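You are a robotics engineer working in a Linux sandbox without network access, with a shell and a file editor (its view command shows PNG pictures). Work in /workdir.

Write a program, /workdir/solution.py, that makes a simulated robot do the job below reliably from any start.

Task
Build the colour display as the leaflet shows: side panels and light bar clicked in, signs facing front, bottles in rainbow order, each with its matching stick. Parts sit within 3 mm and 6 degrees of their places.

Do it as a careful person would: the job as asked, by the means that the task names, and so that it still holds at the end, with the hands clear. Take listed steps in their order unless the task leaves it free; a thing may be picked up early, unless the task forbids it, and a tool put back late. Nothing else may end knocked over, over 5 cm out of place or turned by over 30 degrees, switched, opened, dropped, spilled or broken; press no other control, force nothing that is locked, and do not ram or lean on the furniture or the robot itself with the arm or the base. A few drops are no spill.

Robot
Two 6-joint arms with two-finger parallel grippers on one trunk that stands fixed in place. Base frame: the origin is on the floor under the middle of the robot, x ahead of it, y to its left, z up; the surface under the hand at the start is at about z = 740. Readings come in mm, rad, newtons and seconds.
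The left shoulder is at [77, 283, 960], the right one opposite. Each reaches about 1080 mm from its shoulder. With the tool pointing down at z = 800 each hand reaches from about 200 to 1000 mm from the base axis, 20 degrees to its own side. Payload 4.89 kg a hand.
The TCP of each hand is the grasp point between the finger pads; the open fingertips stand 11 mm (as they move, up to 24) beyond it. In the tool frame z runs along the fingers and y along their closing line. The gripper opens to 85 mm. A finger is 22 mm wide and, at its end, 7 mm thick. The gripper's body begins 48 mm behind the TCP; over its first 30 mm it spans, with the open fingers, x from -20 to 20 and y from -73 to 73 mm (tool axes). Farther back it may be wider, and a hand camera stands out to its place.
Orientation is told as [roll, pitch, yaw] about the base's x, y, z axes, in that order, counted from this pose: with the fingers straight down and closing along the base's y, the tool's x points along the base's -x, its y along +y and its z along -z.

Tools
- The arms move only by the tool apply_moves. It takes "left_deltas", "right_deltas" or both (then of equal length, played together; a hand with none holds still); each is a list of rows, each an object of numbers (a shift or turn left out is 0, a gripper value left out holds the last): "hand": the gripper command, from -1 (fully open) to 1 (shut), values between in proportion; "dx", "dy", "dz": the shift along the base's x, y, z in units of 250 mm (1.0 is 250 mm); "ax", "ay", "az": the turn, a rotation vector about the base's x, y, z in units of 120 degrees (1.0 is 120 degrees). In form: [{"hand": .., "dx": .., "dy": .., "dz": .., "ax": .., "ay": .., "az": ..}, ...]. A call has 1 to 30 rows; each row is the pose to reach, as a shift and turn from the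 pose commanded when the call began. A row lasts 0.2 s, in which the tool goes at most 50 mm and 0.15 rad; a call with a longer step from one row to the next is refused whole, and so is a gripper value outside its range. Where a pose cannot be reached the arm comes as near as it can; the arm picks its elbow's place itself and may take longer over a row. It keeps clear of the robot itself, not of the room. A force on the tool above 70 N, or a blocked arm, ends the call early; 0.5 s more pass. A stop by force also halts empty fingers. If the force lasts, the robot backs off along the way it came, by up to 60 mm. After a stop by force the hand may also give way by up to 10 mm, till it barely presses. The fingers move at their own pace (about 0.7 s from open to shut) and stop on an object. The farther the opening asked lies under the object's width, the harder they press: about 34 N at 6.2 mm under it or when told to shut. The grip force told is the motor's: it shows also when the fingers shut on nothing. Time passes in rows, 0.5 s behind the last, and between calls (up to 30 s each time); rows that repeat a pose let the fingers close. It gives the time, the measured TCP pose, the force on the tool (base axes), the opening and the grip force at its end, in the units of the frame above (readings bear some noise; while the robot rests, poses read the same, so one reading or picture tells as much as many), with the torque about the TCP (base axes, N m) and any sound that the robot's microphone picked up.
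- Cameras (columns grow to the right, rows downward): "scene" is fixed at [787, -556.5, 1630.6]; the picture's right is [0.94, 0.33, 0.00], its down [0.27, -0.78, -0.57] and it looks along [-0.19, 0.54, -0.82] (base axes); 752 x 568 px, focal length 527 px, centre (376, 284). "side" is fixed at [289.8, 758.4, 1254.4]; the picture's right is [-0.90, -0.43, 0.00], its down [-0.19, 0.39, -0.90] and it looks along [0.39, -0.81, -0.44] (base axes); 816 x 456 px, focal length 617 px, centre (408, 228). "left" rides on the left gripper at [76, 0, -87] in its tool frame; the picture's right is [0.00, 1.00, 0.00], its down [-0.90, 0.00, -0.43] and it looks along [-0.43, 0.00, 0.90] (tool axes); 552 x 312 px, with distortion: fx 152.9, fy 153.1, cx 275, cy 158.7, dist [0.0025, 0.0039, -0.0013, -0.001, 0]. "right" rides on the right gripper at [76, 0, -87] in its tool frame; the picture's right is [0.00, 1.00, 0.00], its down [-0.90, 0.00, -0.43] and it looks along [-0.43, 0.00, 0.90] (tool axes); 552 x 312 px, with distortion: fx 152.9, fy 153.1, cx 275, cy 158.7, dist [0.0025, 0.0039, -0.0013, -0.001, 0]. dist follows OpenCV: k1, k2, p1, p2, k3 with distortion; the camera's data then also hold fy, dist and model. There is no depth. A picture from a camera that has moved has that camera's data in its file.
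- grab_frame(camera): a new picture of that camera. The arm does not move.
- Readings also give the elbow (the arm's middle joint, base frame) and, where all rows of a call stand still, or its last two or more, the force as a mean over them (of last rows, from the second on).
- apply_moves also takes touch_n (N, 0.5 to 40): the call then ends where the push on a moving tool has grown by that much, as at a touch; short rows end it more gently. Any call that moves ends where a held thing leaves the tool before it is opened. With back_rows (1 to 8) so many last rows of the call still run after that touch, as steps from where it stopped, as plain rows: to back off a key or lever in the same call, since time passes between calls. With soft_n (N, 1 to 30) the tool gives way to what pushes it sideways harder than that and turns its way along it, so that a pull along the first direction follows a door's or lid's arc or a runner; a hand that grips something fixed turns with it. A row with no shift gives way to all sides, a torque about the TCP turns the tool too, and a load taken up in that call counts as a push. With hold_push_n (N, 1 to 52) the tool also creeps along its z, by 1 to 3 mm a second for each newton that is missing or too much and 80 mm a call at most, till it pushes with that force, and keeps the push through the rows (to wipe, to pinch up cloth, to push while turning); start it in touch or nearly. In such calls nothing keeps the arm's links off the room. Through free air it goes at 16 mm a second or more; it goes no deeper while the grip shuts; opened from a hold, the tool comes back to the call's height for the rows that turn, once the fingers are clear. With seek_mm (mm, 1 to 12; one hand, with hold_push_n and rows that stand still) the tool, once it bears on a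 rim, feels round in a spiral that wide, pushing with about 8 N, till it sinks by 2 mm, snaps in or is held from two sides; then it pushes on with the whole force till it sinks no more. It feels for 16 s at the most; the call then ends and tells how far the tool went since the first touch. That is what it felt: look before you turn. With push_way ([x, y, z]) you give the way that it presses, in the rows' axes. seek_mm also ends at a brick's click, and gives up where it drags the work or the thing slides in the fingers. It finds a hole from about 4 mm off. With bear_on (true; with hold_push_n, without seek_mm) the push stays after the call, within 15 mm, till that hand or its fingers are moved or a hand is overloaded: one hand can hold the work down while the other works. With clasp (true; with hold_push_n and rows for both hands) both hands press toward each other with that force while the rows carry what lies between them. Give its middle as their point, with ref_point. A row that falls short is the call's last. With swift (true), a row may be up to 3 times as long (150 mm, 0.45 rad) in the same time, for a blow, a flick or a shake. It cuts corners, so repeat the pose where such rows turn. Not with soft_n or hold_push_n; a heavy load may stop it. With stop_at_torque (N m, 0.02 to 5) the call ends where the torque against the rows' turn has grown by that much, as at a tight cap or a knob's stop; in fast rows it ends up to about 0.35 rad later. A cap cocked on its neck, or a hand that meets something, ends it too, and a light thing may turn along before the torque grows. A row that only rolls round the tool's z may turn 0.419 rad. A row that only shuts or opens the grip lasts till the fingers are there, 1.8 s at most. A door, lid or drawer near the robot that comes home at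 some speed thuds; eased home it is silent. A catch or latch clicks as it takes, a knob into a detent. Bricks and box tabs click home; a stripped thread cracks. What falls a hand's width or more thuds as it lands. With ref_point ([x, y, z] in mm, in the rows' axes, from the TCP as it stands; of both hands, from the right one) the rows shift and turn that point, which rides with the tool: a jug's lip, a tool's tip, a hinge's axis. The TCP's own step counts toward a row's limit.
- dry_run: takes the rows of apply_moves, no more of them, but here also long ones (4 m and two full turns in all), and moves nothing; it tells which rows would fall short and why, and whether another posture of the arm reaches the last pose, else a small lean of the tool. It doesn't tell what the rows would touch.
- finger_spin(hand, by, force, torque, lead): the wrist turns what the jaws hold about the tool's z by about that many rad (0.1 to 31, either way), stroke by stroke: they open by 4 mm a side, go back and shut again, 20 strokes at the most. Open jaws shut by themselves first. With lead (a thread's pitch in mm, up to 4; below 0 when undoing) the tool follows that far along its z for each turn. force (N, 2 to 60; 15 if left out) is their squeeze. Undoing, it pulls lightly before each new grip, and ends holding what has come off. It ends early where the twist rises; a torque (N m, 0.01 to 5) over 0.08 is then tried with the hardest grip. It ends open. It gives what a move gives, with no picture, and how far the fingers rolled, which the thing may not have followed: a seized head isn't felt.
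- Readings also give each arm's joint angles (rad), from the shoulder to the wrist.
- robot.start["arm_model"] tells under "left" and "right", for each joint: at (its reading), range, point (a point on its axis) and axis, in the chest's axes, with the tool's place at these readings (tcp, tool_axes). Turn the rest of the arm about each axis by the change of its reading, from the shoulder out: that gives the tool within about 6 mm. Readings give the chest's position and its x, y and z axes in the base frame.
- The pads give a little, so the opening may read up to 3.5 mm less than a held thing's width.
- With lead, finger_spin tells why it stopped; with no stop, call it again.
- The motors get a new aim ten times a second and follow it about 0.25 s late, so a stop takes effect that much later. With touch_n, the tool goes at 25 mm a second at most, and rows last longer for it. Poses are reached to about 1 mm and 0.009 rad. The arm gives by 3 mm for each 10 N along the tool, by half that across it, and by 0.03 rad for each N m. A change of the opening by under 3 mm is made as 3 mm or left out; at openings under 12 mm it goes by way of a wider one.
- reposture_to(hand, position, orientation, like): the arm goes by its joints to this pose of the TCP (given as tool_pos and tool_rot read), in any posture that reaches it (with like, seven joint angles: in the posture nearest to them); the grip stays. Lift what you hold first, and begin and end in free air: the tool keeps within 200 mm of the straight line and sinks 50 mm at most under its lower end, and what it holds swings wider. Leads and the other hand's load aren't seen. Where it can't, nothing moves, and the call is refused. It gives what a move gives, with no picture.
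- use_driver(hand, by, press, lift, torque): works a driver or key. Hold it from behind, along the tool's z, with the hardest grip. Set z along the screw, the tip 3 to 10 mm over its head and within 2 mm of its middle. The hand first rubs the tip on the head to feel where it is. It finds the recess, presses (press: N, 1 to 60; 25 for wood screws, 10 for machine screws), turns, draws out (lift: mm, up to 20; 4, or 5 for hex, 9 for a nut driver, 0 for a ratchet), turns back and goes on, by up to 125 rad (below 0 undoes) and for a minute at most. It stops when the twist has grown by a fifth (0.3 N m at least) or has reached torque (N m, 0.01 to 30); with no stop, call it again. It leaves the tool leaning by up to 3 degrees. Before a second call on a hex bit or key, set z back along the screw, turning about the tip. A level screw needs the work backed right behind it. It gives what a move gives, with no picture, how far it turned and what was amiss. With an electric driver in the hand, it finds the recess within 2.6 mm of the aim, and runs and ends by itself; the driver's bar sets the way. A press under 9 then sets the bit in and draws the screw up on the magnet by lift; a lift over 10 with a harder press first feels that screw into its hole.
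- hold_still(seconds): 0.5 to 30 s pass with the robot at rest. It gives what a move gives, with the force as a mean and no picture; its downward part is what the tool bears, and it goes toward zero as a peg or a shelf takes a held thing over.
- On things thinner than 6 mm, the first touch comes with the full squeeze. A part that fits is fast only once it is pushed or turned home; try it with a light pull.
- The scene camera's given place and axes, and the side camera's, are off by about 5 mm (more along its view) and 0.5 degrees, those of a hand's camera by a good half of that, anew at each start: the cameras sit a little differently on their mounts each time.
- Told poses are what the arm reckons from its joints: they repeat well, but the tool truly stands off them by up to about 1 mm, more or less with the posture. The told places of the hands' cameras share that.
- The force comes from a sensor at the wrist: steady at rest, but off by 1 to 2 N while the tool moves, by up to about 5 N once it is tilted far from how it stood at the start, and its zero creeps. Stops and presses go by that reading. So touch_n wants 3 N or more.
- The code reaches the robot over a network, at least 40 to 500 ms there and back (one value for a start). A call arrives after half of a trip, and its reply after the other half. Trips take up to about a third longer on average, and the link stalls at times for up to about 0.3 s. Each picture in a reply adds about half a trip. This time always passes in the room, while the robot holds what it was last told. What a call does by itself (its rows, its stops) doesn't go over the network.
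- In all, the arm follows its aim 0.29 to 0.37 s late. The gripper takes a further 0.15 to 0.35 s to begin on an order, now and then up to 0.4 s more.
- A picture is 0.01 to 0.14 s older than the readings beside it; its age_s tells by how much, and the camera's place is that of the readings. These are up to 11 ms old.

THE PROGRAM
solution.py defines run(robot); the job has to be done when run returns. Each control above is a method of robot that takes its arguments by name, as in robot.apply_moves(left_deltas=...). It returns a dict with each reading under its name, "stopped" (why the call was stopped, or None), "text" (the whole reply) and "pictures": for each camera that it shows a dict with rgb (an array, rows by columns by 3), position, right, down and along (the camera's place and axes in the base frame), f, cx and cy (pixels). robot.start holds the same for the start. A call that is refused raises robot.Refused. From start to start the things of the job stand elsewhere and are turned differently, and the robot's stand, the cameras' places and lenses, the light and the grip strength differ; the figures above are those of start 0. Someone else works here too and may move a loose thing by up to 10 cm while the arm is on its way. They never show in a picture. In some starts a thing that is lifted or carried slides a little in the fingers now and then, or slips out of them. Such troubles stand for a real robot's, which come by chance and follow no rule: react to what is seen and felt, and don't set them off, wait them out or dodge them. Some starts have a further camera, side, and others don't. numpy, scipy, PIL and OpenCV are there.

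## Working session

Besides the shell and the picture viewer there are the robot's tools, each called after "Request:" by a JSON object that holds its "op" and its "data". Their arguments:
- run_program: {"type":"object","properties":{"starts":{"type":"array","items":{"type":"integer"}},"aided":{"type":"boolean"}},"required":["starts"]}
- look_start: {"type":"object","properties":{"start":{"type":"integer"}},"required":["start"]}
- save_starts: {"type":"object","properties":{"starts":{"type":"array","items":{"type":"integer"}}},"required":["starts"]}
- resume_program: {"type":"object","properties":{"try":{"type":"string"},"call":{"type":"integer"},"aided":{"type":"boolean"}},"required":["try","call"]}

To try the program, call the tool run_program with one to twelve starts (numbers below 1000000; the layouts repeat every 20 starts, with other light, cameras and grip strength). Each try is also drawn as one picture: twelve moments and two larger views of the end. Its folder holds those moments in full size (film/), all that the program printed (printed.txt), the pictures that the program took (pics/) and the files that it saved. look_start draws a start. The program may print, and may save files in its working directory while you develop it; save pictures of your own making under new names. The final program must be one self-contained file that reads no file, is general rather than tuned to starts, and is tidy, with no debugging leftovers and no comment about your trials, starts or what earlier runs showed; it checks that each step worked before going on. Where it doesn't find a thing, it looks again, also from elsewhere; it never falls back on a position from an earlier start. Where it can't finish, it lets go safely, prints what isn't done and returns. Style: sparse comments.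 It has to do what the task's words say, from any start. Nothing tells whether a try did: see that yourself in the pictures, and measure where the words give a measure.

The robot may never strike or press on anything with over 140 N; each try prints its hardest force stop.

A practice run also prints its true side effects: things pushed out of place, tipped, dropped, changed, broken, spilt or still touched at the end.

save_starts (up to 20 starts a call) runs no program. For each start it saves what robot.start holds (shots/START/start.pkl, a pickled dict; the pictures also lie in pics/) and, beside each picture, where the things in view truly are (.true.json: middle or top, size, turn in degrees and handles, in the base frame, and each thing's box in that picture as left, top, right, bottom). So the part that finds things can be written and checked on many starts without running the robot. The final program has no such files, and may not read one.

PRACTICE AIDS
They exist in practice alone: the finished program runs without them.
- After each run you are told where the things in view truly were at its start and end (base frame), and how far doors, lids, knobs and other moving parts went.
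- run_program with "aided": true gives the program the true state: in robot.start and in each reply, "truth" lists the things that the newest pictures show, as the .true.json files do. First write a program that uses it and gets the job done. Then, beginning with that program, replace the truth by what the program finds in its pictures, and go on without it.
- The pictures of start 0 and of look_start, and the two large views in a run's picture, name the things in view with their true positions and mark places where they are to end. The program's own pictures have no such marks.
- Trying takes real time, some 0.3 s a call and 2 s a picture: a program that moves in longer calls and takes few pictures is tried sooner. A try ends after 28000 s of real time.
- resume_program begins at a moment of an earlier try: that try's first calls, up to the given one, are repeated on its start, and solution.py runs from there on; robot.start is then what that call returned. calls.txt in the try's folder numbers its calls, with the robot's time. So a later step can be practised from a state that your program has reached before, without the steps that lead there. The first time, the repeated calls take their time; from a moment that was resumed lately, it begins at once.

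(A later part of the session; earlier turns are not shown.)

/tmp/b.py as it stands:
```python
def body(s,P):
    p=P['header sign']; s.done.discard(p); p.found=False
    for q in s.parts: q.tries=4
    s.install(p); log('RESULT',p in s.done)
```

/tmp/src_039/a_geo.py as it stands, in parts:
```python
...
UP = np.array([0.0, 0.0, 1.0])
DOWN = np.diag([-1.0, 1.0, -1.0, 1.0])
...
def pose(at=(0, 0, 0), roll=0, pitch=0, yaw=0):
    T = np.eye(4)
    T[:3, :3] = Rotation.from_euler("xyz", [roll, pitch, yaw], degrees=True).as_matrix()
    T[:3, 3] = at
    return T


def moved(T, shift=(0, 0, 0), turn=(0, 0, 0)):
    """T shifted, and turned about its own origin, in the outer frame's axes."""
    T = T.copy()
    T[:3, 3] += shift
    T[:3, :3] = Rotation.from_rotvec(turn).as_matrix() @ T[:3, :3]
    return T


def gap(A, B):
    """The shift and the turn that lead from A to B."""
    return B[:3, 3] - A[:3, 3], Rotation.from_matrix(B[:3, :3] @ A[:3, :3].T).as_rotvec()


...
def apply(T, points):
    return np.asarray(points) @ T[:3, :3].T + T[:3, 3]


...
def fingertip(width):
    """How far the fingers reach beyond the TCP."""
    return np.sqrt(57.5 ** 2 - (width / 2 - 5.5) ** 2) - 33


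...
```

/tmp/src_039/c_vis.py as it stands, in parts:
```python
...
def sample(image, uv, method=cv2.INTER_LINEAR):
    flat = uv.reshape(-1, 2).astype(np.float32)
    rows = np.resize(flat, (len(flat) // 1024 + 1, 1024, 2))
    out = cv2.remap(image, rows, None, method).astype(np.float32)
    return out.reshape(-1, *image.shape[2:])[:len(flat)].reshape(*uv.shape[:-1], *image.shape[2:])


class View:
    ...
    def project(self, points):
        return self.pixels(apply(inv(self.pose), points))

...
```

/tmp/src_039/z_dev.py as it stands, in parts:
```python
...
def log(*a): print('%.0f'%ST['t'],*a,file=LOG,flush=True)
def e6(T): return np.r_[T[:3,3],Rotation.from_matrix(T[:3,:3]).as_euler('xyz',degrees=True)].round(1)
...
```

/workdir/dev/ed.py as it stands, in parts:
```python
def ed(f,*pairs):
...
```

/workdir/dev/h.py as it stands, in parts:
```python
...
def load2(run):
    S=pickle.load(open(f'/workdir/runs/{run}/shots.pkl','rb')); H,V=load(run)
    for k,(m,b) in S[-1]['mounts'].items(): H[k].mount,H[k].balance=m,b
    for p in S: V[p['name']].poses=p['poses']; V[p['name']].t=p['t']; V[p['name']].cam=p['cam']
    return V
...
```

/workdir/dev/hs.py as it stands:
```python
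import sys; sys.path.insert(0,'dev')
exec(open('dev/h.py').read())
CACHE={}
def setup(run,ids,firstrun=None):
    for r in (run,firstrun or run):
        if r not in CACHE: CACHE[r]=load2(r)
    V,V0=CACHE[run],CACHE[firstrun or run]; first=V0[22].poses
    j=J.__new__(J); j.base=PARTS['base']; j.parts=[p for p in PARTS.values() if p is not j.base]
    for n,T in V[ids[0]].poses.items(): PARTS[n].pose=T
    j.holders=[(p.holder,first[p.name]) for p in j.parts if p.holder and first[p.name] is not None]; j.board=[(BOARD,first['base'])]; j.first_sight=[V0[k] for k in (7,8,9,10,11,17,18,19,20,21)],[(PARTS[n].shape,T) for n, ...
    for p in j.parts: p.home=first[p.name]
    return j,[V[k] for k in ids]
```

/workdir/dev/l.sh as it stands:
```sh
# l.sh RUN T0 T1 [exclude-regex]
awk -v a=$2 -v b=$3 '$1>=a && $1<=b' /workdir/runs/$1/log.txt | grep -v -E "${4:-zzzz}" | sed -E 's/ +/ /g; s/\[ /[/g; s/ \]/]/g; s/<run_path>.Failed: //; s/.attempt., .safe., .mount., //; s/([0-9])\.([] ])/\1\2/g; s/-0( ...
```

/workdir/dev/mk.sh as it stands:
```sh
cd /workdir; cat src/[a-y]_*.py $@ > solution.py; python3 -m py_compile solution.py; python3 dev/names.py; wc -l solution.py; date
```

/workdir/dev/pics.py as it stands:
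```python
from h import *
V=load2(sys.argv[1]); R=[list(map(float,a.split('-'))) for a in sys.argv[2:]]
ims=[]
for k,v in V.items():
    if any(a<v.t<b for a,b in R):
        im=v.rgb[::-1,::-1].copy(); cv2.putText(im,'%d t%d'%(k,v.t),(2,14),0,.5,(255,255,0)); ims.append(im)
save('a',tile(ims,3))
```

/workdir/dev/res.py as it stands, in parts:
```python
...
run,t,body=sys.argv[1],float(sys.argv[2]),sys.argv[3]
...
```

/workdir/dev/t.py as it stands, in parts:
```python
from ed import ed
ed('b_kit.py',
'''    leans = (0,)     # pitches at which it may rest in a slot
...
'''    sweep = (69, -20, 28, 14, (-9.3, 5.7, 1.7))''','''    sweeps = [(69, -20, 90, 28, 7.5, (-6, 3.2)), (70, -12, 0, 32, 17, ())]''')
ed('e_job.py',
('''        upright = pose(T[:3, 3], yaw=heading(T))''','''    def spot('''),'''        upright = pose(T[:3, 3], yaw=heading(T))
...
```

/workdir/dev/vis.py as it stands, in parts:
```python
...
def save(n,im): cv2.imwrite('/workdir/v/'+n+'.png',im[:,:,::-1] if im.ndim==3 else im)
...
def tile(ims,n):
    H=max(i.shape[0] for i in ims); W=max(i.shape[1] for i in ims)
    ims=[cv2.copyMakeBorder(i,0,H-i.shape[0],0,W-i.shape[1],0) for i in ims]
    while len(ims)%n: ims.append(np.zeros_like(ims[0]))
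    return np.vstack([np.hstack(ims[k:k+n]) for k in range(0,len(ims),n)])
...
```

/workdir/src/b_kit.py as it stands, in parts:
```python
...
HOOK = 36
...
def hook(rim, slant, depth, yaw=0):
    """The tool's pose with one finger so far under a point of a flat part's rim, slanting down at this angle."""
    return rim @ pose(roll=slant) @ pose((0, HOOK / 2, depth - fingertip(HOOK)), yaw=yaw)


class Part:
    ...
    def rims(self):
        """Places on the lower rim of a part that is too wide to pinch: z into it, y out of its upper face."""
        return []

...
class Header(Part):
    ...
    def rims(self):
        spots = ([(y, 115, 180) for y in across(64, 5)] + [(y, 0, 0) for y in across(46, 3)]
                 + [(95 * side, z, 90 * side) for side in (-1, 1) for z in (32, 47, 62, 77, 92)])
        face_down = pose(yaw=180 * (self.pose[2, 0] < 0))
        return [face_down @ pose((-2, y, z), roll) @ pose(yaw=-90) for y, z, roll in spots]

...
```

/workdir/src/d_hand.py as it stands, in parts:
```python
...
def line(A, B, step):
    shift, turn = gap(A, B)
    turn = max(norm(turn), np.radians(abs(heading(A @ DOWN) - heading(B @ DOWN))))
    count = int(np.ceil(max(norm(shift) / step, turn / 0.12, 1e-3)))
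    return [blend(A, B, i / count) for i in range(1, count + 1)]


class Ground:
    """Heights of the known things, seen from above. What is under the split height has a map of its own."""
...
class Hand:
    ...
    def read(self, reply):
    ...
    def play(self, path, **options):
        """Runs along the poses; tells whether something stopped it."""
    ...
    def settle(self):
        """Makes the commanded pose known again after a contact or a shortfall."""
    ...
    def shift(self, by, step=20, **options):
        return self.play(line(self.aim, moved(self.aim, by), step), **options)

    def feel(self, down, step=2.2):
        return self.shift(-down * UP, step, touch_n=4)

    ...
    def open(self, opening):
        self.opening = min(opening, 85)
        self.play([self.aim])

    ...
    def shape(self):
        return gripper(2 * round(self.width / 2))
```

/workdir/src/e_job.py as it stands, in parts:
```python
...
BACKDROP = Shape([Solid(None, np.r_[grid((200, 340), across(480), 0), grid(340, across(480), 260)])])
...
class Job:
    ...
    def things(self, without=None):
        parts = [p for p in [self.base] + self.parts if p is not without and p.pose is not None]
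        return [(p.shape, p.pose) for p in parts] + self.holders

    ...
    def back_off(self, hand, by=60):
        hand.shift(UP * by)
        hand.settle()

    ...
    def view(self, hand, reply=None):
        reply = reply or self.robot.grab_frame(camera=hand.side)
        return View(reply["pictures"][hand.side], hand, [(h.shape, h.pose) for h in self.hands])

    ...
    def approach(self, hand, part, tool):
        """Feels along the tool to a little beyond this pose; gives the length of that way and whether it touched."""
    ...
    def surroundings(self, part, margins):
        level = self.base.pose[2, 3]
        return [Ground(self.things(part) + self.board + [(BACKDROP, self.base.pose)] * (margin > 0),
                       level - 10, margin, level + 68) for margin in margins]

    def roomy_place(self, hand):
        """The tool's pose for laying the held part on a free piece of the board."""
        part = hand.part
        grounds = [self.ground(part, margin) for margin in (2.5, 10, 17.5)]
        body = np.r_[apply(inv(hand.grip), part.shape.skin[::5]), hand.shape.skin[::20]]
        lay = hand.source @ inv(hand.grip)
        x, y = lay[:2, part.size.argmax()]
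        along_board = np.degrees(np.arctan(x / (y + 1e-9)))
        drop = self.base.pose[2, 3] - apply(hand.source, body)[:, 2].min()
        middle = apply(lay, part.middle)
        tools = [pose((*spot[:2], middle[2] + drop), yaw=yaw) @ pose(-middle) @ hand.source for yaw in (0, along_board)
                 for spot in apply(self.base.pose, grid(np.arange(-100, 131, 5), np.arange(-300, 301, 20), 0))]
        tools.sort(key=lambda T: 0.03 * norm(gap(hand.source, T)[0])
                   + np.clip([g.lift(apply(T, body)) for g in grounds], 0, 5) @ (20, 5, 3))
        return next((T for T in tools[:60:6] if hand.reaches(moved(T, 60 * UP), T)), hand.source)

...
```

Request:
{"op": "resume_program", "data": {"try": "039_start204", "call": 150, "aided": true}}

```text
start 204: the program ran to its end; ended at 679 s after 136 calls; force stops 0; side effects: none; picture: runs/043_start204/film.png
truly, at the start (base frame, mm): upper display shelf middle [679.0, -100.0, 756.0], turned -90.0 degrees; header sign middle [695.0, -378.0, 809.0], turned -90.0 degrees; red tester bottle middle [557.0, 110.0, 784.0], turned -115.0 degrees; orange tester bottle middle [492.0, 190.0, 784.0], turned -78.0 degrees; yellow tester bottle middle [557.0, 165.0, 784.0], turned -91.0 degrees; red tester stick middle [480.0, -433.0, 788.0], turned -90.0 degrees; orange tester stick middle [530.0, -364.0, 788.0], turned -90.0 degrees; yellow tester stick middle [480.0, -295.0, 788.0], turned -90.0 degrees; green tester bottle middle [492.0, 245.0, 784.0], turned -104.0 degrees; blue tester bottle middle [557.0, 220.0, 784.0], turned -67.0 degrees; purple tester bottle middle [492.0, 85.0, 784.0], turned -80.0 degrees; pink tester bottle middle [492.0, 135.0, 784.0], turned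 -93.0 degrees; green tester stick middle [480.0, -387.0, 788.0], turned -90.0 degrees; blue tester stick middle [530.0, -318.0, 788.0], turned -90.0 degrees; purple tester stick middle [530.0, -410.0, 788.0], turned -90.0 degrees; pink tester stick middle [480.0, -341.0, 788.0], turned -90.0 degrees
truly, at the end (base frame, mm): upper display shelf middle [586.0, -99.0, 830.0], turned -90.0 degrees; header sign middle [693.0, -167.0, 751.0], turned -93.0 degrees; red tester bottle middle [557.0, 110.0, 784.0], turned -115.0 degrees; orange tester bottle middle [492.0, 190.0, 784.0], turned -78.0 degrees; yellow tester bottle middle [557.0, 165.0, 784.0], turned -91.0 degrees; red tester stick middle [480.0, -433.0, 788.0], turned -90.0 degrees; orange tester stick middle [530.0, -364.0, 788.0], turned -90.0 degrees; yellow tester stick middle [480.0, -295.0, 788.0], turned -90.0 degrees; green tester bottle middle [492.0, 245.0, 784.0], turned -104.0 degrees; blue tester bottle middle [557.0, 220.0, 784.0], turned -67.0 degrees; purple tester bottle middle [492.0, 85.0, 784.0], turned -80.0 degrees; pink tester bottle middle [492.0, 135.0, 784.0], turned -93.0 degrees; green tester stick middle [480.0, -387.0, 788.0], turned -90.0 degrees; blue tester stick middle [530.0, -318.0, 788.0], turned -90.0 degrees; purple tester stick middle [530.0, -410.0, 788.0], turned -90.0 degrees; pink tester stick middle [480.0, -341.0, 788.0], turned -90.0 degrees
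header sign: it is out of reach
Not done: header sign, red bottle, orange bottle, yellow bottle, red stick, orange stick, yellow stick, green bottle, blue bottle, purple bottle, pink bottle, green stick, blue stick, purple stick, pink stick, front sign
```

```bash
cd /workdir; bash dev/l.sh 043_start204 0 700 'fit |search|NOREACH' | head -60; bash dev/l.sh 043_start204 0 450 | grep NOREACH | head -8
```

```text
338 MOVED header sign [93 -68 -134] -93.0 90
339 MOUNT header sign [59.7 0.7 77.8 -0.2 -6.2 -0.1]
339 SEEK header sign
359 SPOT header sign True [203.6 -69.5 1.5 -91.2 -89.9 88.3] ERR [0.1 0.6 -0.5] tilt 90/90.0
407 WAYS raise right [-2 0 0] [0 27 1 50 0 0] [750 -170 775 40 0 87] 12
421 OFF right [779.9 -171 801.6 40.2 0.1 87.1] [-22.77 11.45 189.37] [-0.16 -0.15 -0.22] [-0.7 0.8 1.1]
425 OFF right [779.9 -171 801.6 40.2 0.1 87.1] [-6.77 2.05 37.57] [-0.04 -0.04 -0.04] [-0.1 1.2 1]
426 TROUBLE it is out of reach ['take', 'take_fallen', 'raise_edge', 'approach', 'travel', 'follow']
428 MOUNT header sign [204.1 -69.7 1 -31 -89.7 28.2]
428 SEEK header sign
433 OFF right [663.7 -76.7 879 0 -10 -0.1] [89.88 -79.85 -1.69] [0.36 0.48 1.28] [0.5 0.3 1.1]
450 SPOT header sign True [203.8 -69.6 0.7 -16 -89.5 13.2] ERR [0.4 0.3 -0.8] tilt 90/89.5
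498 WAYS raise right [-2 -46 0] [0 27 -2 45 0 0] [750 -215 775 45 0 87] 11
510 OFF right [782.1 -216.8 799.3 45.3 0.2 87.2] [-26.92 22 189.95] [-0.2 -0.18 -0.24] [-0.8 0.8 0.9]
513 OFF right [782.1 -216.8 799.3 45.3 0.2 87.2] [-16.22 10.3 96.05] [-0.11 -0.1 -0.12] [-0.6 1.3 1.5]
514 TROUBLE it is out of reach ['take', 'take_fallen', 'raise_edge', 'approach', 'travel', 'follow']
516 MOUNT header sign [204 -69.5 0.6 -31.9 -89.6 29]
516 SEEK header sign
518 OFF right [663.5 -76.5 879 0 -10 0] [98.64 -130.97 41.33] [0.38 0.69 1.36] [-0.6 1.3 0.9]
521 OFF right [773.5 -146.5 889.2 0 -10 0] [-13.77 -61.69 44.56] [0.38 0.68 1.36] [-0.3 1 0.8]
524 OFF right [753.5 -216.5 879 0 -10 90] [4.22 7.71 66.23] [-0.19 0.68 -0.14] [-0.4 1.4 1]
530 SPOT header sign True [204.3 -70.3 2.3 -42.6 -89.4 39.8] ERR [0.4 0.1 0.7] tilt 90/89.6
578 WAYS raise right [-2 46 0] [0 27 1 50 0 0] [753 -124 775 40 0 87] 12
588 OFF right [782.2 -125.1 801.4 40.3 0 87.2] [-28.97 3.08 186.39] [-0.18 -0.18 -0.26] [-0.5 0 1.1]
592 OFF right [782.2 -125.1 801.4 40.3 0 87.2] [-19.97 0.88 112.69] [-0.12 -0.12 -0.15] [-0.1 1.1 1.4]
593 TROUBLE it is out of reach ['take', 'take_fallen', 'raise_edge', 'approach', 'travel', 'follow']
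595 MOUNT header sign [204.5 -70.3 0.8 -8 -89.7 5.2]
595 SEEK header sign
597 OFF right [663.6 -76.8 879 0 -10 0] [95.17 -48.54 60.31] [0.3 0.61 1.33] [-0.8 0.7 0.5]
614 SPOT header sign True [203.7 -70 0.8 -2.4 -89.5 -0.4] ERR [0.4 0.1 -0.7] tilt 90/89.5
661 WAYS raise right [-2 0 0] [0 27 -2 45 0 0] [753 -170 775 45 0 87] 11
672 OFF right [784.5 -171.3 799.3 45.4 0.1 87.1] [-31.68 14.94 190.28] [-0.23 -0.22 -0.28] [-0.8 1 1.3]
675 OFF right [784.5 -171.3 799.3 45.4 0.1 87.1] [-25.68 10.24 143.38] [-0.18 -0.17 -0.21] [-0.9 0.7 0.7]
676 TROUBLE it is out of reach ['take', 'take_fallen', 'raise_edge', 'approach', 'travel', 'follow']
679 RESULT False
679 END {'header sign': 90}
679 CPU 149.854942051
407 NOREACH right [[757.0, -170.0, 834.0, 55.0, 0.0, 87.0], [726.0, -168.0, 814.0, 55.0, 0.0, 87.0]]
407 NOREACH right [[757.0, -170.0, 834.0, -55.0, -0.0, -93.0], [726.0, -168.0, 814.0, -55.0, -0.0, -93.0]]
407 NOREACH right [[755.0, -170.0, 835.0, 50.0, 0.0, 87.0], [720.0, -168.0, 821.0, 50.0, 0.0, 87.0]]
407 NOREACH right [[755.0, -170.0, 835.0, -50.0, -0.0, -93.0], [720.0, -168.0, 821.0, -50.0, -0.0, -93.0]]
407 NOREACH right [[755.0, -216.0, 834.0, 55.0, 0.0, 87.0], [724.0, -214.0, 814.0, 55.0, 0.0, 87.0]]
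407 NOREACH right [[760.0, -124.0, 834.0, 55.0, 0.0, 87.0], [728.0, -122.0, 814.0, 55.0, 0.0, 87.0]]
407 NOREACH right [[755.0, -216.0, 834.0, -55.0, -0.0, -93.0], [724.0, -214.0, 814.0, -55.0, -0.0, -93.0]]
407 NOREACH right [[760.0, -124.0, 834.0, -55.0, -0.0, -93.0], [728.0, -122.0, 814.0, -55.0, -0.0, -93.0]]
```

```bash
cd /workdir; cat > /tmp/lf.py <<'E'
exec(open('dev/hs.py').read())
ims=[]
for run in ('040_start204','035_start41','038_start2','038_start6','035_start49','040_start205'):
    V=load2(run); B=V[22].poses['base']
    # orthophoto at table level
    xs,ys=np.meshgrid(np.arange(420,100,-2.),np.arange(500,-500,-2.),indexing='ij')
    v=V[2] if run!='038_start2' else V[12]
    P=apply(B,np.c_[xs.ravel(),ys.ravel(),np.full(xs.size,-9)]); im=sample(v.rgb,v.project(P)).reshape(*xs.shape,3).astype(np.uint8).copy()
    for x in (200,250,300): cv2.line(im,(0,(420-x)//2),(500,(420-x)//2),(255,0,0),1)
    for y in (-400,-200,0,200,400): cv2.line(im,((500-y)//2,150),((500-y)//2,160),(255,255,0),1)
    ims.append(cv2.resize(im,None,fx=1.5,fy=1.5))
save('a',tile(ims,2))
E
python3 /tmp/lf.py; ls v/a.png
```

```text
v/a.png
```

View /workdir/v/a.png

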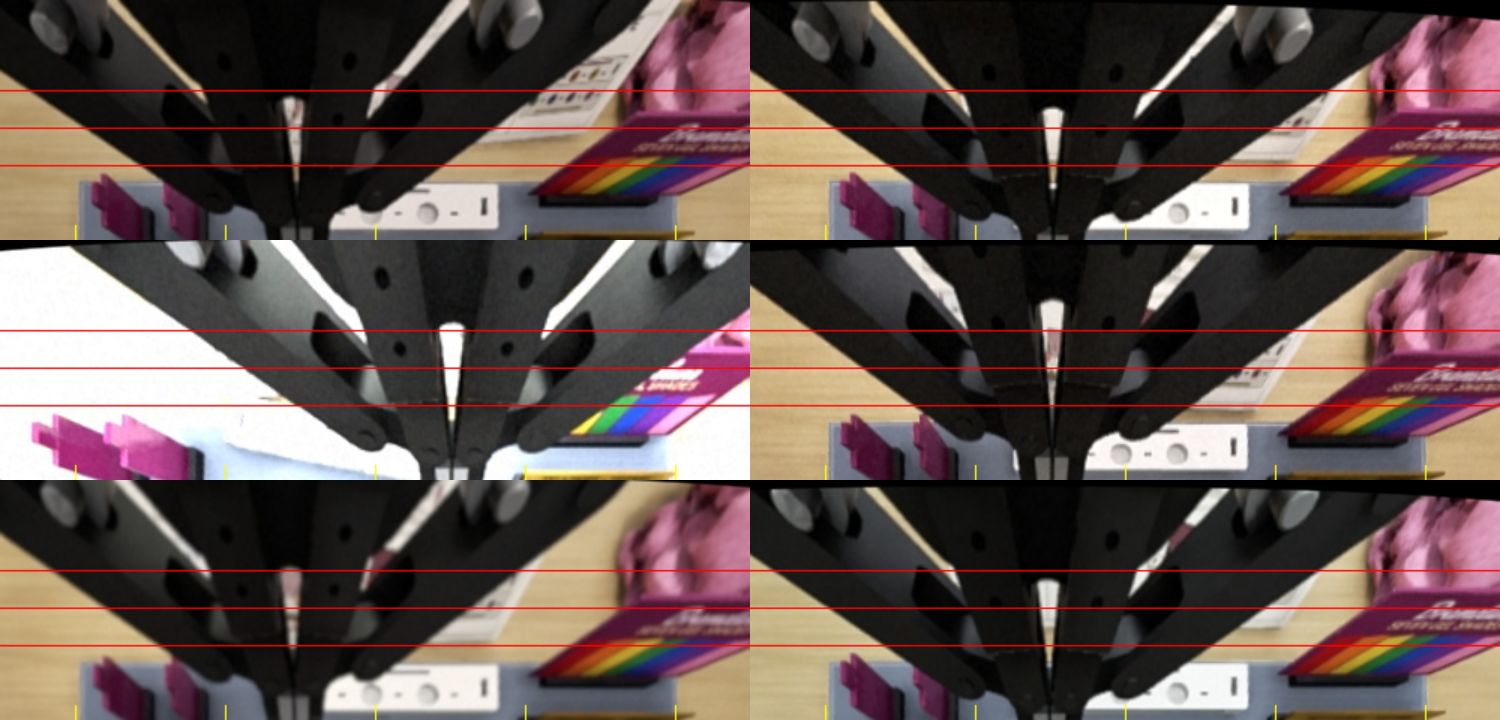

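```bash
cd /workdir; python3 - <<'E'
import sys; sys.path.insert(0,'dev')
from ed import ed
ed('e_job.py',
('''        level = self.base.pose[2, 3]
        return [Ground(''','''
    def roomy_place'''),
'''        level = self.base.pose[2, 3]
        x, _, z = apply(inv(self.base.pose) @ part.pose, part.shape.skin).T
        behind_part = self.base.pose @ pose((max(0, (x - z / 2).max() - 200), 0, 0))
        return [Ground(self.things(part) + self.board + [(BACKDROP, self.base.pose if margin else behind_part)],
                       level - 10, margin, level + 68) for margin in margins]
''')
ed('b_kit.py','for z in (32, 47, 62, 77, 92)])','for z in range(14, 115, 7)])')
E
python3 dev/res.py 040_start204 397 /tmp/b.py
```

```text
1838 solution.py
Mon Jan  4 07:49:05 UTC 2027
shot 46 t 403.7 call ['191', '404.0', 's', 'grab_frame']
```

Request:
{"op": "resume_program", "data": {"try": "039_start204", "call": 150, "aided": true}}

```text
start 204: the program ran to its end; ended at 715 s after 100 calls; force stops 0; side effects: none; picture: runs/044_start204/film.png
truly, at the start (base frame, mm): upper display shelf middle [679.0, -100.0, 756.0], turned -90.0 degrees; header sign middle [695.0, -378.0, 809.0], turned -90.0 degrees; red tester bottle middle [557.0, 110.0, 784.0], turned -115.0 degrees; orange tester bottle middle [492.0, 190.0, 784.0], turned -78.0 degrees; yellow tester bottle middle [557.0, 165.0, 784.0], turned -91.0 degrees; red tester stick middle [480.0, -433.0, 788.0], turned -90.0 degrees; orange tester stick middle [530.0, -364.0, 788.0], turned -90.0 degrees; yellow tester stick middle [480.0, -295.0, 788.0], turned -90.0 degrees; green tester bottle middle [492.0, 245.0, 784.0], turned -104.0 degrees; blue tester bottle middle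 [557.0, 220.0, 784.0], turned -67.0 degrees; purple tester bottle middle [492.0, 85.0, 784.0], turned -80.0 degrees; pink tester bottle middle [492.0, 135.0, 784.0], turned -93.0 degrees; green tester stick middle [480.0, -387.0, 788.0], turned -90.0 degrees; blue tester stick middle [530.0, -318.0, 788.0], turned -90.0 degrees; purple tester stick middle [530.0, -410.0, 788.0], turned -90.0 degrees; pink tester stick middle [480.0, -341.0, 788.0], turned -90.0 degrees
truly, at the end (base frame, mm): upper display shelf middle [586.0, -99.0, 830.0], turned -90.0 degrees; header sign middle [692.0, -177.0, 751.0], turned -94.0 degrees; red tester bottle middle [557.0, 110.0, 784.0], turned -115.0 degrees; orange tester bottle middle [492.0, 190.0, 784.0], turned -78.0 degrees; yellow tester bottle middle [557.0, 165.0, 784.0], turned -91.0 degrees; red tester stick middle [480.0, -433.0, 788.0], turned -90.0 degrees; orange tester stick middle [530.0, -364.0, 788.0], turned -90.0 degrees; yellow tester stick middle [480.0, -295.0, 788.0], turned -90.0 degrees; green tester bottle middle [492.0, 245.0, 784.0], turned -104.0 degrees; blue tester bottle middle [557.0, 220.0, 784.0], turned -67.0 degrees; purple tester bottle middle [492.0, 85.0, 784.0], turned -80.0 degrees; pink tester bottle middle [492.0, 135.0, 784.0], turned -93.0 degrees; green tester stick middle [480.0, -387.0, 788.0], turned -90.0 degrees; blue tester stick middle [530.0, -318.0, 788.0], turned -90.0 degrees; purple tester stick middle [530.0, -410.0, 788.0], turned -90.0 degrees; pink tester stick middle [480.0, -341.0, 788.0], turned -90.0 degrees
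header sign: the fingers didn't get it
Not done: header sign, red bottle, orange bottle, yellow bottle, red stick, orange stick, yellow stick, green bottle, blue bottle, purple bottle, pink bottle, green stick, blue stick, purple stick, pink stick, front sign
```

```bash
cd /workdir; bash dev/l.sh 044_start204 0 900 'fit |search|NOREACH' | head -60; bash dev/l.sh 044_start204 0 450 | grep NOREACH | wc -l
```

```text
338 MOVED header sign [93 -68 -134] -93.0 90
339 MOUNT header sign [59.7 0.7 77.8 -0.2 -6.2 -0.1]
339 SEEK header sign
359 SPOT header sign True [204 -69.7 1.4 -47.7 -89.9 44.7] ERR [0.4 0.4 -0.7] tilt 90/89.9
406 WAYS raise right [-2 -95 14] [0 26 -6 35 0 0] [732 -270 774 55 0 -3] 9
420 STOP right [1.4 2.9 2.1] [-0.49 -11.04 9.35]
430 TROUBLE the fingers didn't get it ['take', 'take_fallen', 'raise_edge', 'close_on']
433 MOUNT header sign [203.9 -69.6 1.1 -46.2 -89.9 43.3]
433 SEEK header sign
452 SPOT header sign True [204.4 -69.9 0.8 -1 -89.6 -1.8] ERR [0.9 0.1 -0.9] tilt 90/89.6
499 WAYS raise right [-2 -95 14] [0 26 -6 35 0 0] [732 -270 774 55 0 -3] 9
513 STOP right [1.7 3.6 2.1] [-0.22 -11.05 8.94]
522 TROUBLE the fingers didn't get it ['take', 'take_fallen', 'raise_edge', 'close_on']
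525 MOUNT header sign [204.1 -69.7 1.2 -68.7 -89.9 65.9]
525 SEEK header sign
544 SPOT header sign True [204 -69.5 1.2 -24.3 -89.6 21.5] ERR [0.5 0.2 -0.6] tilt 90/89.7
592 WAYS raise right [-2 95 21] [0 27 1 -50 0 180] [735 -74 775 -40 0 -3] 12
612 MOVED header sign [0 -5 0] -94.0 90
618 TROUBLE the fingers didn't get it ['take', 'take_fallen', 'raise_edge', 'close_on']
620 MOUNT header sign [203.9 -69.6 1.1 -56.7 -89.8 53.8]
620 SEEK header sign
639 SPOT header sign True [203.8 -75.3 0.9 -13.8 -89.4 10.1] ERR [0.3 0.4 -0.6] tilt 90/89.5
686 WAYS raise right [-2 95 21] [0 27 1 -50 0 180] [736 -80 775 -40 0 -4] 12
706 MOVED header sign [-1 -5 0] -94.0 90
712 TROUBLE the fingers didn't get it ['take', 'take_fallen', 'raise_edge', 'close_on']
714 RESULT False
714 END {'header sign': 90}
714 CPU 145.748478309
0
```

```bash
cd /workdir; cat > /tmp/b.py <<'E'
def tr(s,h,tag):
    s.view(h); t=ST['truth']['header sign']; log('  T',tag,t['centre'],t['yaw'],t['tilt'],e6(h.pose@DOWN),h.width,h.F)
def body(s,P):
    p=P['header sign']; s.done.discard(p); p.found=False
    p.pose=s.base.pose@pose((204,-69.6,1.4),-47.7,-89.9,44.7); hand=s.hands[1]
    place=[r for r in p.rims() if norm(r[:3,3]-(-2,-95,14))<1][0]@pose((0,0,0))
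    k=1 if (p.pose@place)[0,0]>0 else -1
    place=place@pose((3*k,0,0)); slant,depth,yaw=45,3,0
    T=p.pose; rim=T@place; foot=pose(apply(rim,(0,0,190)))
    hand.opening=HOOK; first=hook(rim,slant,depth,yaw); before=moved(first,-7*rim[:3,2])
    touched=s.approach(hand,p,before)[1]; tr(s,hand,'app %s %s'%(touched,gap(before,hand.pose)[0]))
    if not touched: touched=hand.feel(5,1); tr(s,hand,'feel %s %s'%(touched,gap(before,hand.pose)[0]))
    off=gap(before,hand.aim)[0]+0.6*touched*UP
    hand.play(line(hand.aim,moved(first,off),3)); tr(s,hand,'in')
    for a in (1,2,3,5,10,15):
        R=moved(foot,turn=np.radians(a)*rim[:3,0])@inv(foot)@rim
        hand.play(line(hand.aim,moved(hook(R,slant-a,depth+25*a/slant,yaw),off),5)); tr(s,hand,a)
E
python3 dev/res.py 040_start204 397 /tmp/b.py
```

```text
1851 solution.py
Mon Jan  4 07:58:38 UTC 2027
shot 46 t 403.7 call ['191', '404.0', 's', 'grab_frame']
```

Request:
{"op": "resume_program", "data": {"try": "039_start204", "call": 150, "aided": true}}

```text
start 204: the program ran to its end; ended at 368 s after 22 calls; force stops 0; side effects: none; picture: runs/045_start204/film.png
truly, at the start (base frame, mm): upper display shelf middle [679.0, -100.0, 756.0], turned -90.0 degrees; header sign middle [695.0, -378.0, 809.0], turned -90.0 degrees; red tester bottle middle [557.0, 110.0, 784.0], turned -115.0 degrees; orange tester bottle middle [492.0, 190.0, 784.0], turned -78.0 degrees; yellow tester bottle middle [557.0, 165.0, 784.0], turned -91.0 degrees; red tester stick middle [480.0, -433.0, 788.0], turned -90.0 degrees; orange tester stick middle [530.0, -364.0, 788.0], turned -90.0 degrees; yellow tester stick middle [480.0, -295.0, 788.0], turned -90.0 degrees; green tester bottle middle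 [492.0, 245.0, 784.0], turned -104.0 degrees; blue tester bottle middle [557.0, 220.0, 784.0], turned -67.0 degrees; purple tester bottle middle [492.0, 85.0, 784.0], turned -80.0 degrees; pink tester bottle middle [492.0, 135.0, 784.0], turned -93.0 degrees; green tester stick middle [480.0, -387.0, 788.0], turned -90.0 degrees; blue tester stick middle [530.0, -318.0, 788.0], turned -90.0 degrees; purple tester stick middle [530.0, -410.0, 788.0], turned -90.0 degrees; pink tester stick middle [480.0, -341.0, 788.0], turned -90.0 degrees
truly, at the end (base frame, mm): upper display shelf middle [586.0, -99.0, 830.0], turned -90.0 degrees; header sign middle [693.0, -162.0, 751.0], turned -92.0 degrees; red tester bottle middle [557.0, 110.0, 784.0], turned -115.0 degrees; orange tester bottle middle [492.0, 190.0, 784.0], turned -78.0 degrees; yellow tester bottle middle [557.0, 165.0, 784.0], turned -91.0 degrees; red tester stick middle [480.0, -433.0, 788.0], turned -90.0 degrees; orange tester stick middle [530.0, -364.0, 788.0], turned -90.0 degrees; yellow tester stick middle [480.0, -295.0, 788.0], turned -90.0 degrees; green tester bottle middle [492.0, 245.0, 784.0], turned -104.0 degrees; blue tester bottle middle [557.0, 220.0, 784.0], turned -67.0 degrees; purple tester bottle middle [492.0, 85.0, 784.0], turned -80.0 degrees; pink tester bottle middle [492.0, 135.0, 784.0], turned -93.0 degrees; green tester stick middle [480.0, -387.0, 788.0], turned -90.0 degrees; blue tester stick middle [530.0, -318.0, 788.0], turned -90.0 degrees; purple tester stick middle [530.0, -410.0, 788.0], turned -90.0 degrees; pink tester stick middle [480.0, -341.0, 788.0], turned -90.0 degrees
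Not done: header sign, red bottle, orange bottle, yellow bottle, red stick, orange stick, yellow stick, green bottle, blue bottle, purple bottle, pink bottle, green stick, blue stick, purple stick, pink stick, front sign
```

```bash
cd /workdir; bash dev/l.sh 045_start204 0 900 'fit |search|NOREACH|MOVED' | head -60; cd dev; python3 pics.py 045_start204 0-900
```

```text
352 T app False [0.26 2.61 -2.61] [693.0, -167.0, 751.0] -93.0 90 [735 -269.4 772.9 44.8 -0.2 -2.7] 36.1 [1 1.1 1.5]
355 STOP right [1.6 2.1 2] [0.11 -0.51 4.93]
355 T feel True [0.26 2.31 -2.91] [693.0, -167.0, 751.0] -93.0 90 [735 -269.7 772.6 44.9 -0.2 -2.7] 35.7 [1.6 2.1 2]
357 T in [693.0, -166.0, 751.0] -93.0 90 [734.7 -261.9 772.8 44.8 -0.2 -2.7] 36.1 [1.6 1.8 0.7]
358 T 1 [693.0, -164.0, 751.0] -92.0 90 [734.9 -262.1 775.7 44.8 -0.2 -2.7] 36.1 [1.2 1.9 0]
360 T 2 [693.0, -162.0, 751.0] -92.0 90 [735.4 -261.2 779 44.8 -0.2 -2.7] 36.1 [1.2 2 0.5]
362 T 3 [693.0, -162.0, 751.0] -92.0 90 [735.1 -261.1 781.2 44.8 -0.2 -2.7] 36.1 [1.5 1.7 0.8]
363 T 5 [693.0, -162.0, 751.0] -92.0 90 [735 -259.7 787.3 44.8 -0.2 -2.7] 36.1 [1.3 1.5 0.3]
366 T 10 [693.0, -162.0, 751.0] -92.0 90 [735.9 -255.2 801.9 44.8 -0.2 -2.7] 36.1 [1.2 1.3 0.3]
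368 T 15 [693.0, -162.0, 751.0] -92.0 90 [735.7 -249.4 816.2 44.8 -0.2 -2.7] 36.1 [0.9 1.7 0.6]
368 END {'header sign': 90}
368 CPU 1.270492788
```

```bash
cd /workdir; cat > /tmp/b.py <<'E'
def tr(s,h,tag):
    s.view(h); t=ST['truth']['header sign']; log('  T',tag,t['centre'],t['yaw'],t['tilt'],e6(h.pose@DOWN),h.width,h.F)
def true(s,p):
    t=ST['truth']['header sign']; p.pose=pose(t['centre'],yaw=t['yaw']+90)@pose(pitch=-90)@pose(-p.middle)
def body(s,P):
    p=P['header sign']; s.done.discard(p); p.found=False; hand=s.hands[1]; s.view(hand)
    for slant in (35,30):
        true(s,p)
        place=[r for r in p.rims() if norm(r[:3,3]-(-2,-95,14))<1][0]@pose((0,0,0))
        k=1 if (p.pose@place)[0,0]>0 else -1
        place=place@pose((3*k,0,0)); depth,yaw=3,0
        T=p.pose; rim=T@place; foot=pose(apply(rim,(0,0,190)))
        hand.opening=HOOK; first=hook(rim,slant,depth,yaw); before=moved(first,-7*rim[:3,2])
        touched=s.approach(hand,p,before)[1]; tr(s,hand,'app %s %s'%(touched,gap(before,hand.pose)[0]))
        if not touched: touched=hand.feel(5,1); tr(s,hand,'feel %s %s'%(touched,gap(before,hand.pose)[0]))
        off=gap(before,hand.aim)[0]+0.6*touched*UP
        hand.play(line(hand.aim,moved(first,off),3)); tr(s,hand,'in')
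        way=[hand.aim]
        for a in (1,2,3,5,10):
            R=moved(foot,turn=np.radians(a)*rim[:3,0])@inv(foot)@rim
            hand.play(line(hand.aim,moved(hook(R,slant-a,depth+25*a/slant,yaw),off),5)); tr(s,hand,a); way.append(hand.aim)
        hand.play([T for a,b in zip(way[::-1],way[::-1][1:]) for T in line(a,b,5)]); hand.shift(-20*hand.aim[:3,2],5); s.back_off(hand)
    for f,way in ((4,-25),(2,25),(8,-25)):
        true(s,p); hand.opening=0
        tool=pose(apply(p.pose,p.middle)+2*UP,yaw=90)@DOWN@pose((0,0,-fingertip(0)))
        s.approach(hand,p,tool); tr(s,hand,'on')
        hand.shift((0,way,0),3,hold_push_n=f,push_way=[0,0,-1]); tr(s,hand,'drag %d'%f); hand.settle(); s.back_off(hand)
E
python3 dev/res.py 040_start204 397 /tmp/b.py
```

```text
1861 solution.py
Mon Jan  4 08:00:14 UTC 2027
shot 46 t 403.7 call ['191', '404.0', 's', 'grab_frame']
```

Request:
{"op": "resume_program", "data": {"try": "039_start204", "call": 150, "aided": true}}

```text
start 204: the program ran to its end; ended at 446 s after 66 calls; force stops 0; side effects: none; picture: runs/046_start204/film.png
truly, at the start (base frame, mm): upper display shelf middle [679.0, -100.0, 756.0], turned -90.0 degrees; header sign middle [695.0, -378.0, 809.0], turned -90.0 degrees; red tester bottle middle [557.0, 110.0, 784.0], turned -115.0 degrees; orange tester bottle middle [492.0, 190.0, 784.0], turned -78.0 degrees; yellow tester bottle middle [557.0, 165.0, 784.0], turned -91.0 degrees; red tester stick middle [480.0, -433.0, 788.0], turned -90.0 degrees; orange tester stick middle [530.0, -364.0, 788.0], turned -90.0 degrees; yellow tester stick middle [480.0, -295.0, 788.0], turned -90.0 degrees; green tester bottle middle [492.0, 245.0, 784.0], turned -104.0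 degrees; blue tester bottle middle [557.0, 220.0, 784.0], turned -67.0 degrees; purple tester bottle middle [492.0, 85.0, 784.0], turned -80.0 degrees; pink tester bottle middle [492.0, 135.0, 784.0], turned -93.0 degrees; green tester stick middle [480.0, -387.0, 788.0], turned -90.0 degrees; blue tester stick middle [530.0, -318.0, 788.0], turned -90.0 degrees; purple tester stick middle [530.0, -410.0, 788.0], turned -90.0 degrees; pink tester stick middle [480.0, -341.0, 788.0], turned -90.0 degrees
truly, at the end (base frame, mm): upper display shelf middle [587.0, -99.0, 830.0], turned -90.0 degrees; header sign middle [693.0, -171.0, 751.0], turned -90.0 degrees; red tester bottle middle [557.0, 110.0, 784.0], turned -115.0 degrees; orange tester bottle middle [492.0, 190.0, 784.0], turned -78.0 degrees; yellow tester bottle middle [557.0, 165.0, 784.0], turned -91.0 degrees; red tester stick middle [481.0, -433.0, 788.0], turned -90.0 degrees; orange tester stick middle [530.0, -364.0, 788.0], turned -90.0 degrees; yellow tester stick middle [480.0, -295.0, 788.0], turned -90.0 degrees; green tester bottle middle [492.0, 245.0, 784.0], turned -104.0 degrees; blue tester bottle middle [557.0, 220.0, 784.0], turned -67.0 degrees; purple tester bottle middle [492.0, 85.0, 784.0], turned -80.0 degrees; pink tester bottle middle [492.0, 135.0, 784.0], turned -93.0 degrees; green tester stick middle [480.0, -387.0, 788.0], turned -90.0 degrees; blue tester stick middle [530.0, -318.0, 788.0], turned -90.0 degrees; purple tester stick middle [530.0, -410.0, 788.0], turned -90.0 degrees; pink tester stick middle [480.0, -341.0, 788.0], turned -90.0 degrees
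Not done: header sign, red bottle, orange bottle, yellow bottle, red stick, orange stick, yellow stick, green bottle, blue bottle, purple bottle, pink bottle, green stick, blue stick, purple stick, pink stick, front sign
```

```bash
cd /workdir; bash dev/l.sh 046_start204 0 900 'fit |search|NOREACH|MOVED' | head -60
```

```text
353 STOP right [1.9 2.5 1] [0.15 -2.13 2.01]
353 T app True [0.32 1.15 -0.29] [693.0, -167.0, 751.0] -93.0 90 [734.1 -276.3 775 54.9 -0.2 -2.9] 36.1 [1.9 2.5 1]
355 T in [693.0, -167.0, 751.0] -93.0 90 [734.4 -269.6 774.8 54.9 -0.2 -2.9] 36.1 [1.4 1.8 0.7]
357 T 1 [693.0, -166.0, 752.0] -93.0 90 [734.2 -269.4 777.8 55 -0.2 -2.9] 36.1 [1.6 2.6 -0.3]
358 T 2 [693.0, -165.0, 754.0] -93.0 90 [734 -268.1 780.7 55 -0.3 -2.9] 36.1 [1.5 2.8 0]
360 T 3 [693.0, -165.0, 755.0] -93.0 90 [734 -268 783.6 55 -0.3 -2.9] 36.1 [1.4 1.9 -0.6]
362 T 5 [693.0, -163.0, 758.0] -93.0 90 [734.3 -265.9 789.6 55 -0.2 -2.9] 36.1 [1.5 2.6 -0.8]
364 T 10 [693.0, -156.0, 751.0] -91.0 90 [734.7 -261.3 804.5 54.9 -0.3 -2.9] 36.1 [1.6 2.6 -0.4]
380 STOP right [2 3 0.8] [-0.03 -1.44 1.25]
380 T app True [0.03 2.02 -0.75] [693.0, -156.0, 751.0] -91.0 90 [737.6 -265.2 773.9 60 0 -1.2] 36.1 [2 3 0.8]
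382 T in [693.0, -155.0, 751.0] -91.0 90 [737.9 -258.8 774 60 0 -1.2] 36.1 [1.7 2.5 0.8]
384 T 1 [693.0, -154.0, 752.0] -91.0 90 [737.5 -257.5 776.8 60 0 -1.2] 36.1 [1.7 2.3 0.3]
385 T 2 [693.0, -154.0, 754.0] -91.0 90 [737.4 -257.2 780 60 0 -1.2] 36.1 [2.1 2.6 -0.2]
387 T 3 [693.0, -153.0, 755.0] -91.0 90 [738 -256.2 782.9 60 0 -1.2] 36.1 [1.3 2.6 -0.7]
389 T 5 [693.0, -151.0, 758.0] -91.0 90 [738.3 -254 789.4 60 -0.1 -1.2] 36.1 [1.4 2.7 -0.4]
391 T 10 [692.0, -145.0, 765.0] -90.0 90 [737.4 -247.8 803.7 60 -0.1 -1.2] 36.1 [1.2 2.7 -0.4]
409 STOP right [-0.2 0 0.8] [0.2 0.2 3.26]
409 T on [692.0, -144.0, 751.0] -90.0 90 [692.2 -143.8 776.5 -0.1 0 89.9] 0.0 [-0.2 0 0.8]
412 WAYS drag (0, -25, 0) False [145.8 -68.7 27.7 -0.2 -0.1 89.8] [0 1.3 3.2]
412 T drag 4 [693.0, -169.0, 751.0] -90.0 90 [692.8 -168.4 776.7 -0.2 -0.1 89.9] 0.0 [0 1.3 3.2]
424 STOP right [0.1 0.5 0.6] [0.4 -0.3 3.36]
424 T on [693.0, -169.0, 751.0] -90.0 90 [693.4 -169.3 776.6 -0.1 0 89.9] 0.0 [0.1 0.5 0.6]
427 WAYS drag (0, 25, 0) False [145.9 -43.8 27.5 -0.1 0.1 89.8] [0 0 0.6]
427 T drag 2 [693.0, -147.0, 751.0] -90.0 90 [692.8 -143.5 776.5 -0.1 0.1 89.9] 0.0 [0 0 0.6]
438 STOP right [-0.2 0.1 0.6] [0.1 -0.4 3.56]
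438 T on [693.0, -147.0, 751.0] -90.0 90 [693.1 -147.4 776.8 -0.1 0 89.9] 0.0 [-0.2 0.1 0.6]
441 WAYS drag (0, -25, 0) False [146.9 -71.3 27.5 -0.3 -0.1 89.8] [-0.1 2.3 8.1]
441 T drag 8 [693.0, -171.0, 751.0] -90.0 90 [693.9 -171 776.5 -0.3 -0.1 89.9] 0.0 [-0.1 2.3 8.1]
446 END {'header sign': 90}
446 CPU 1.875614965
```

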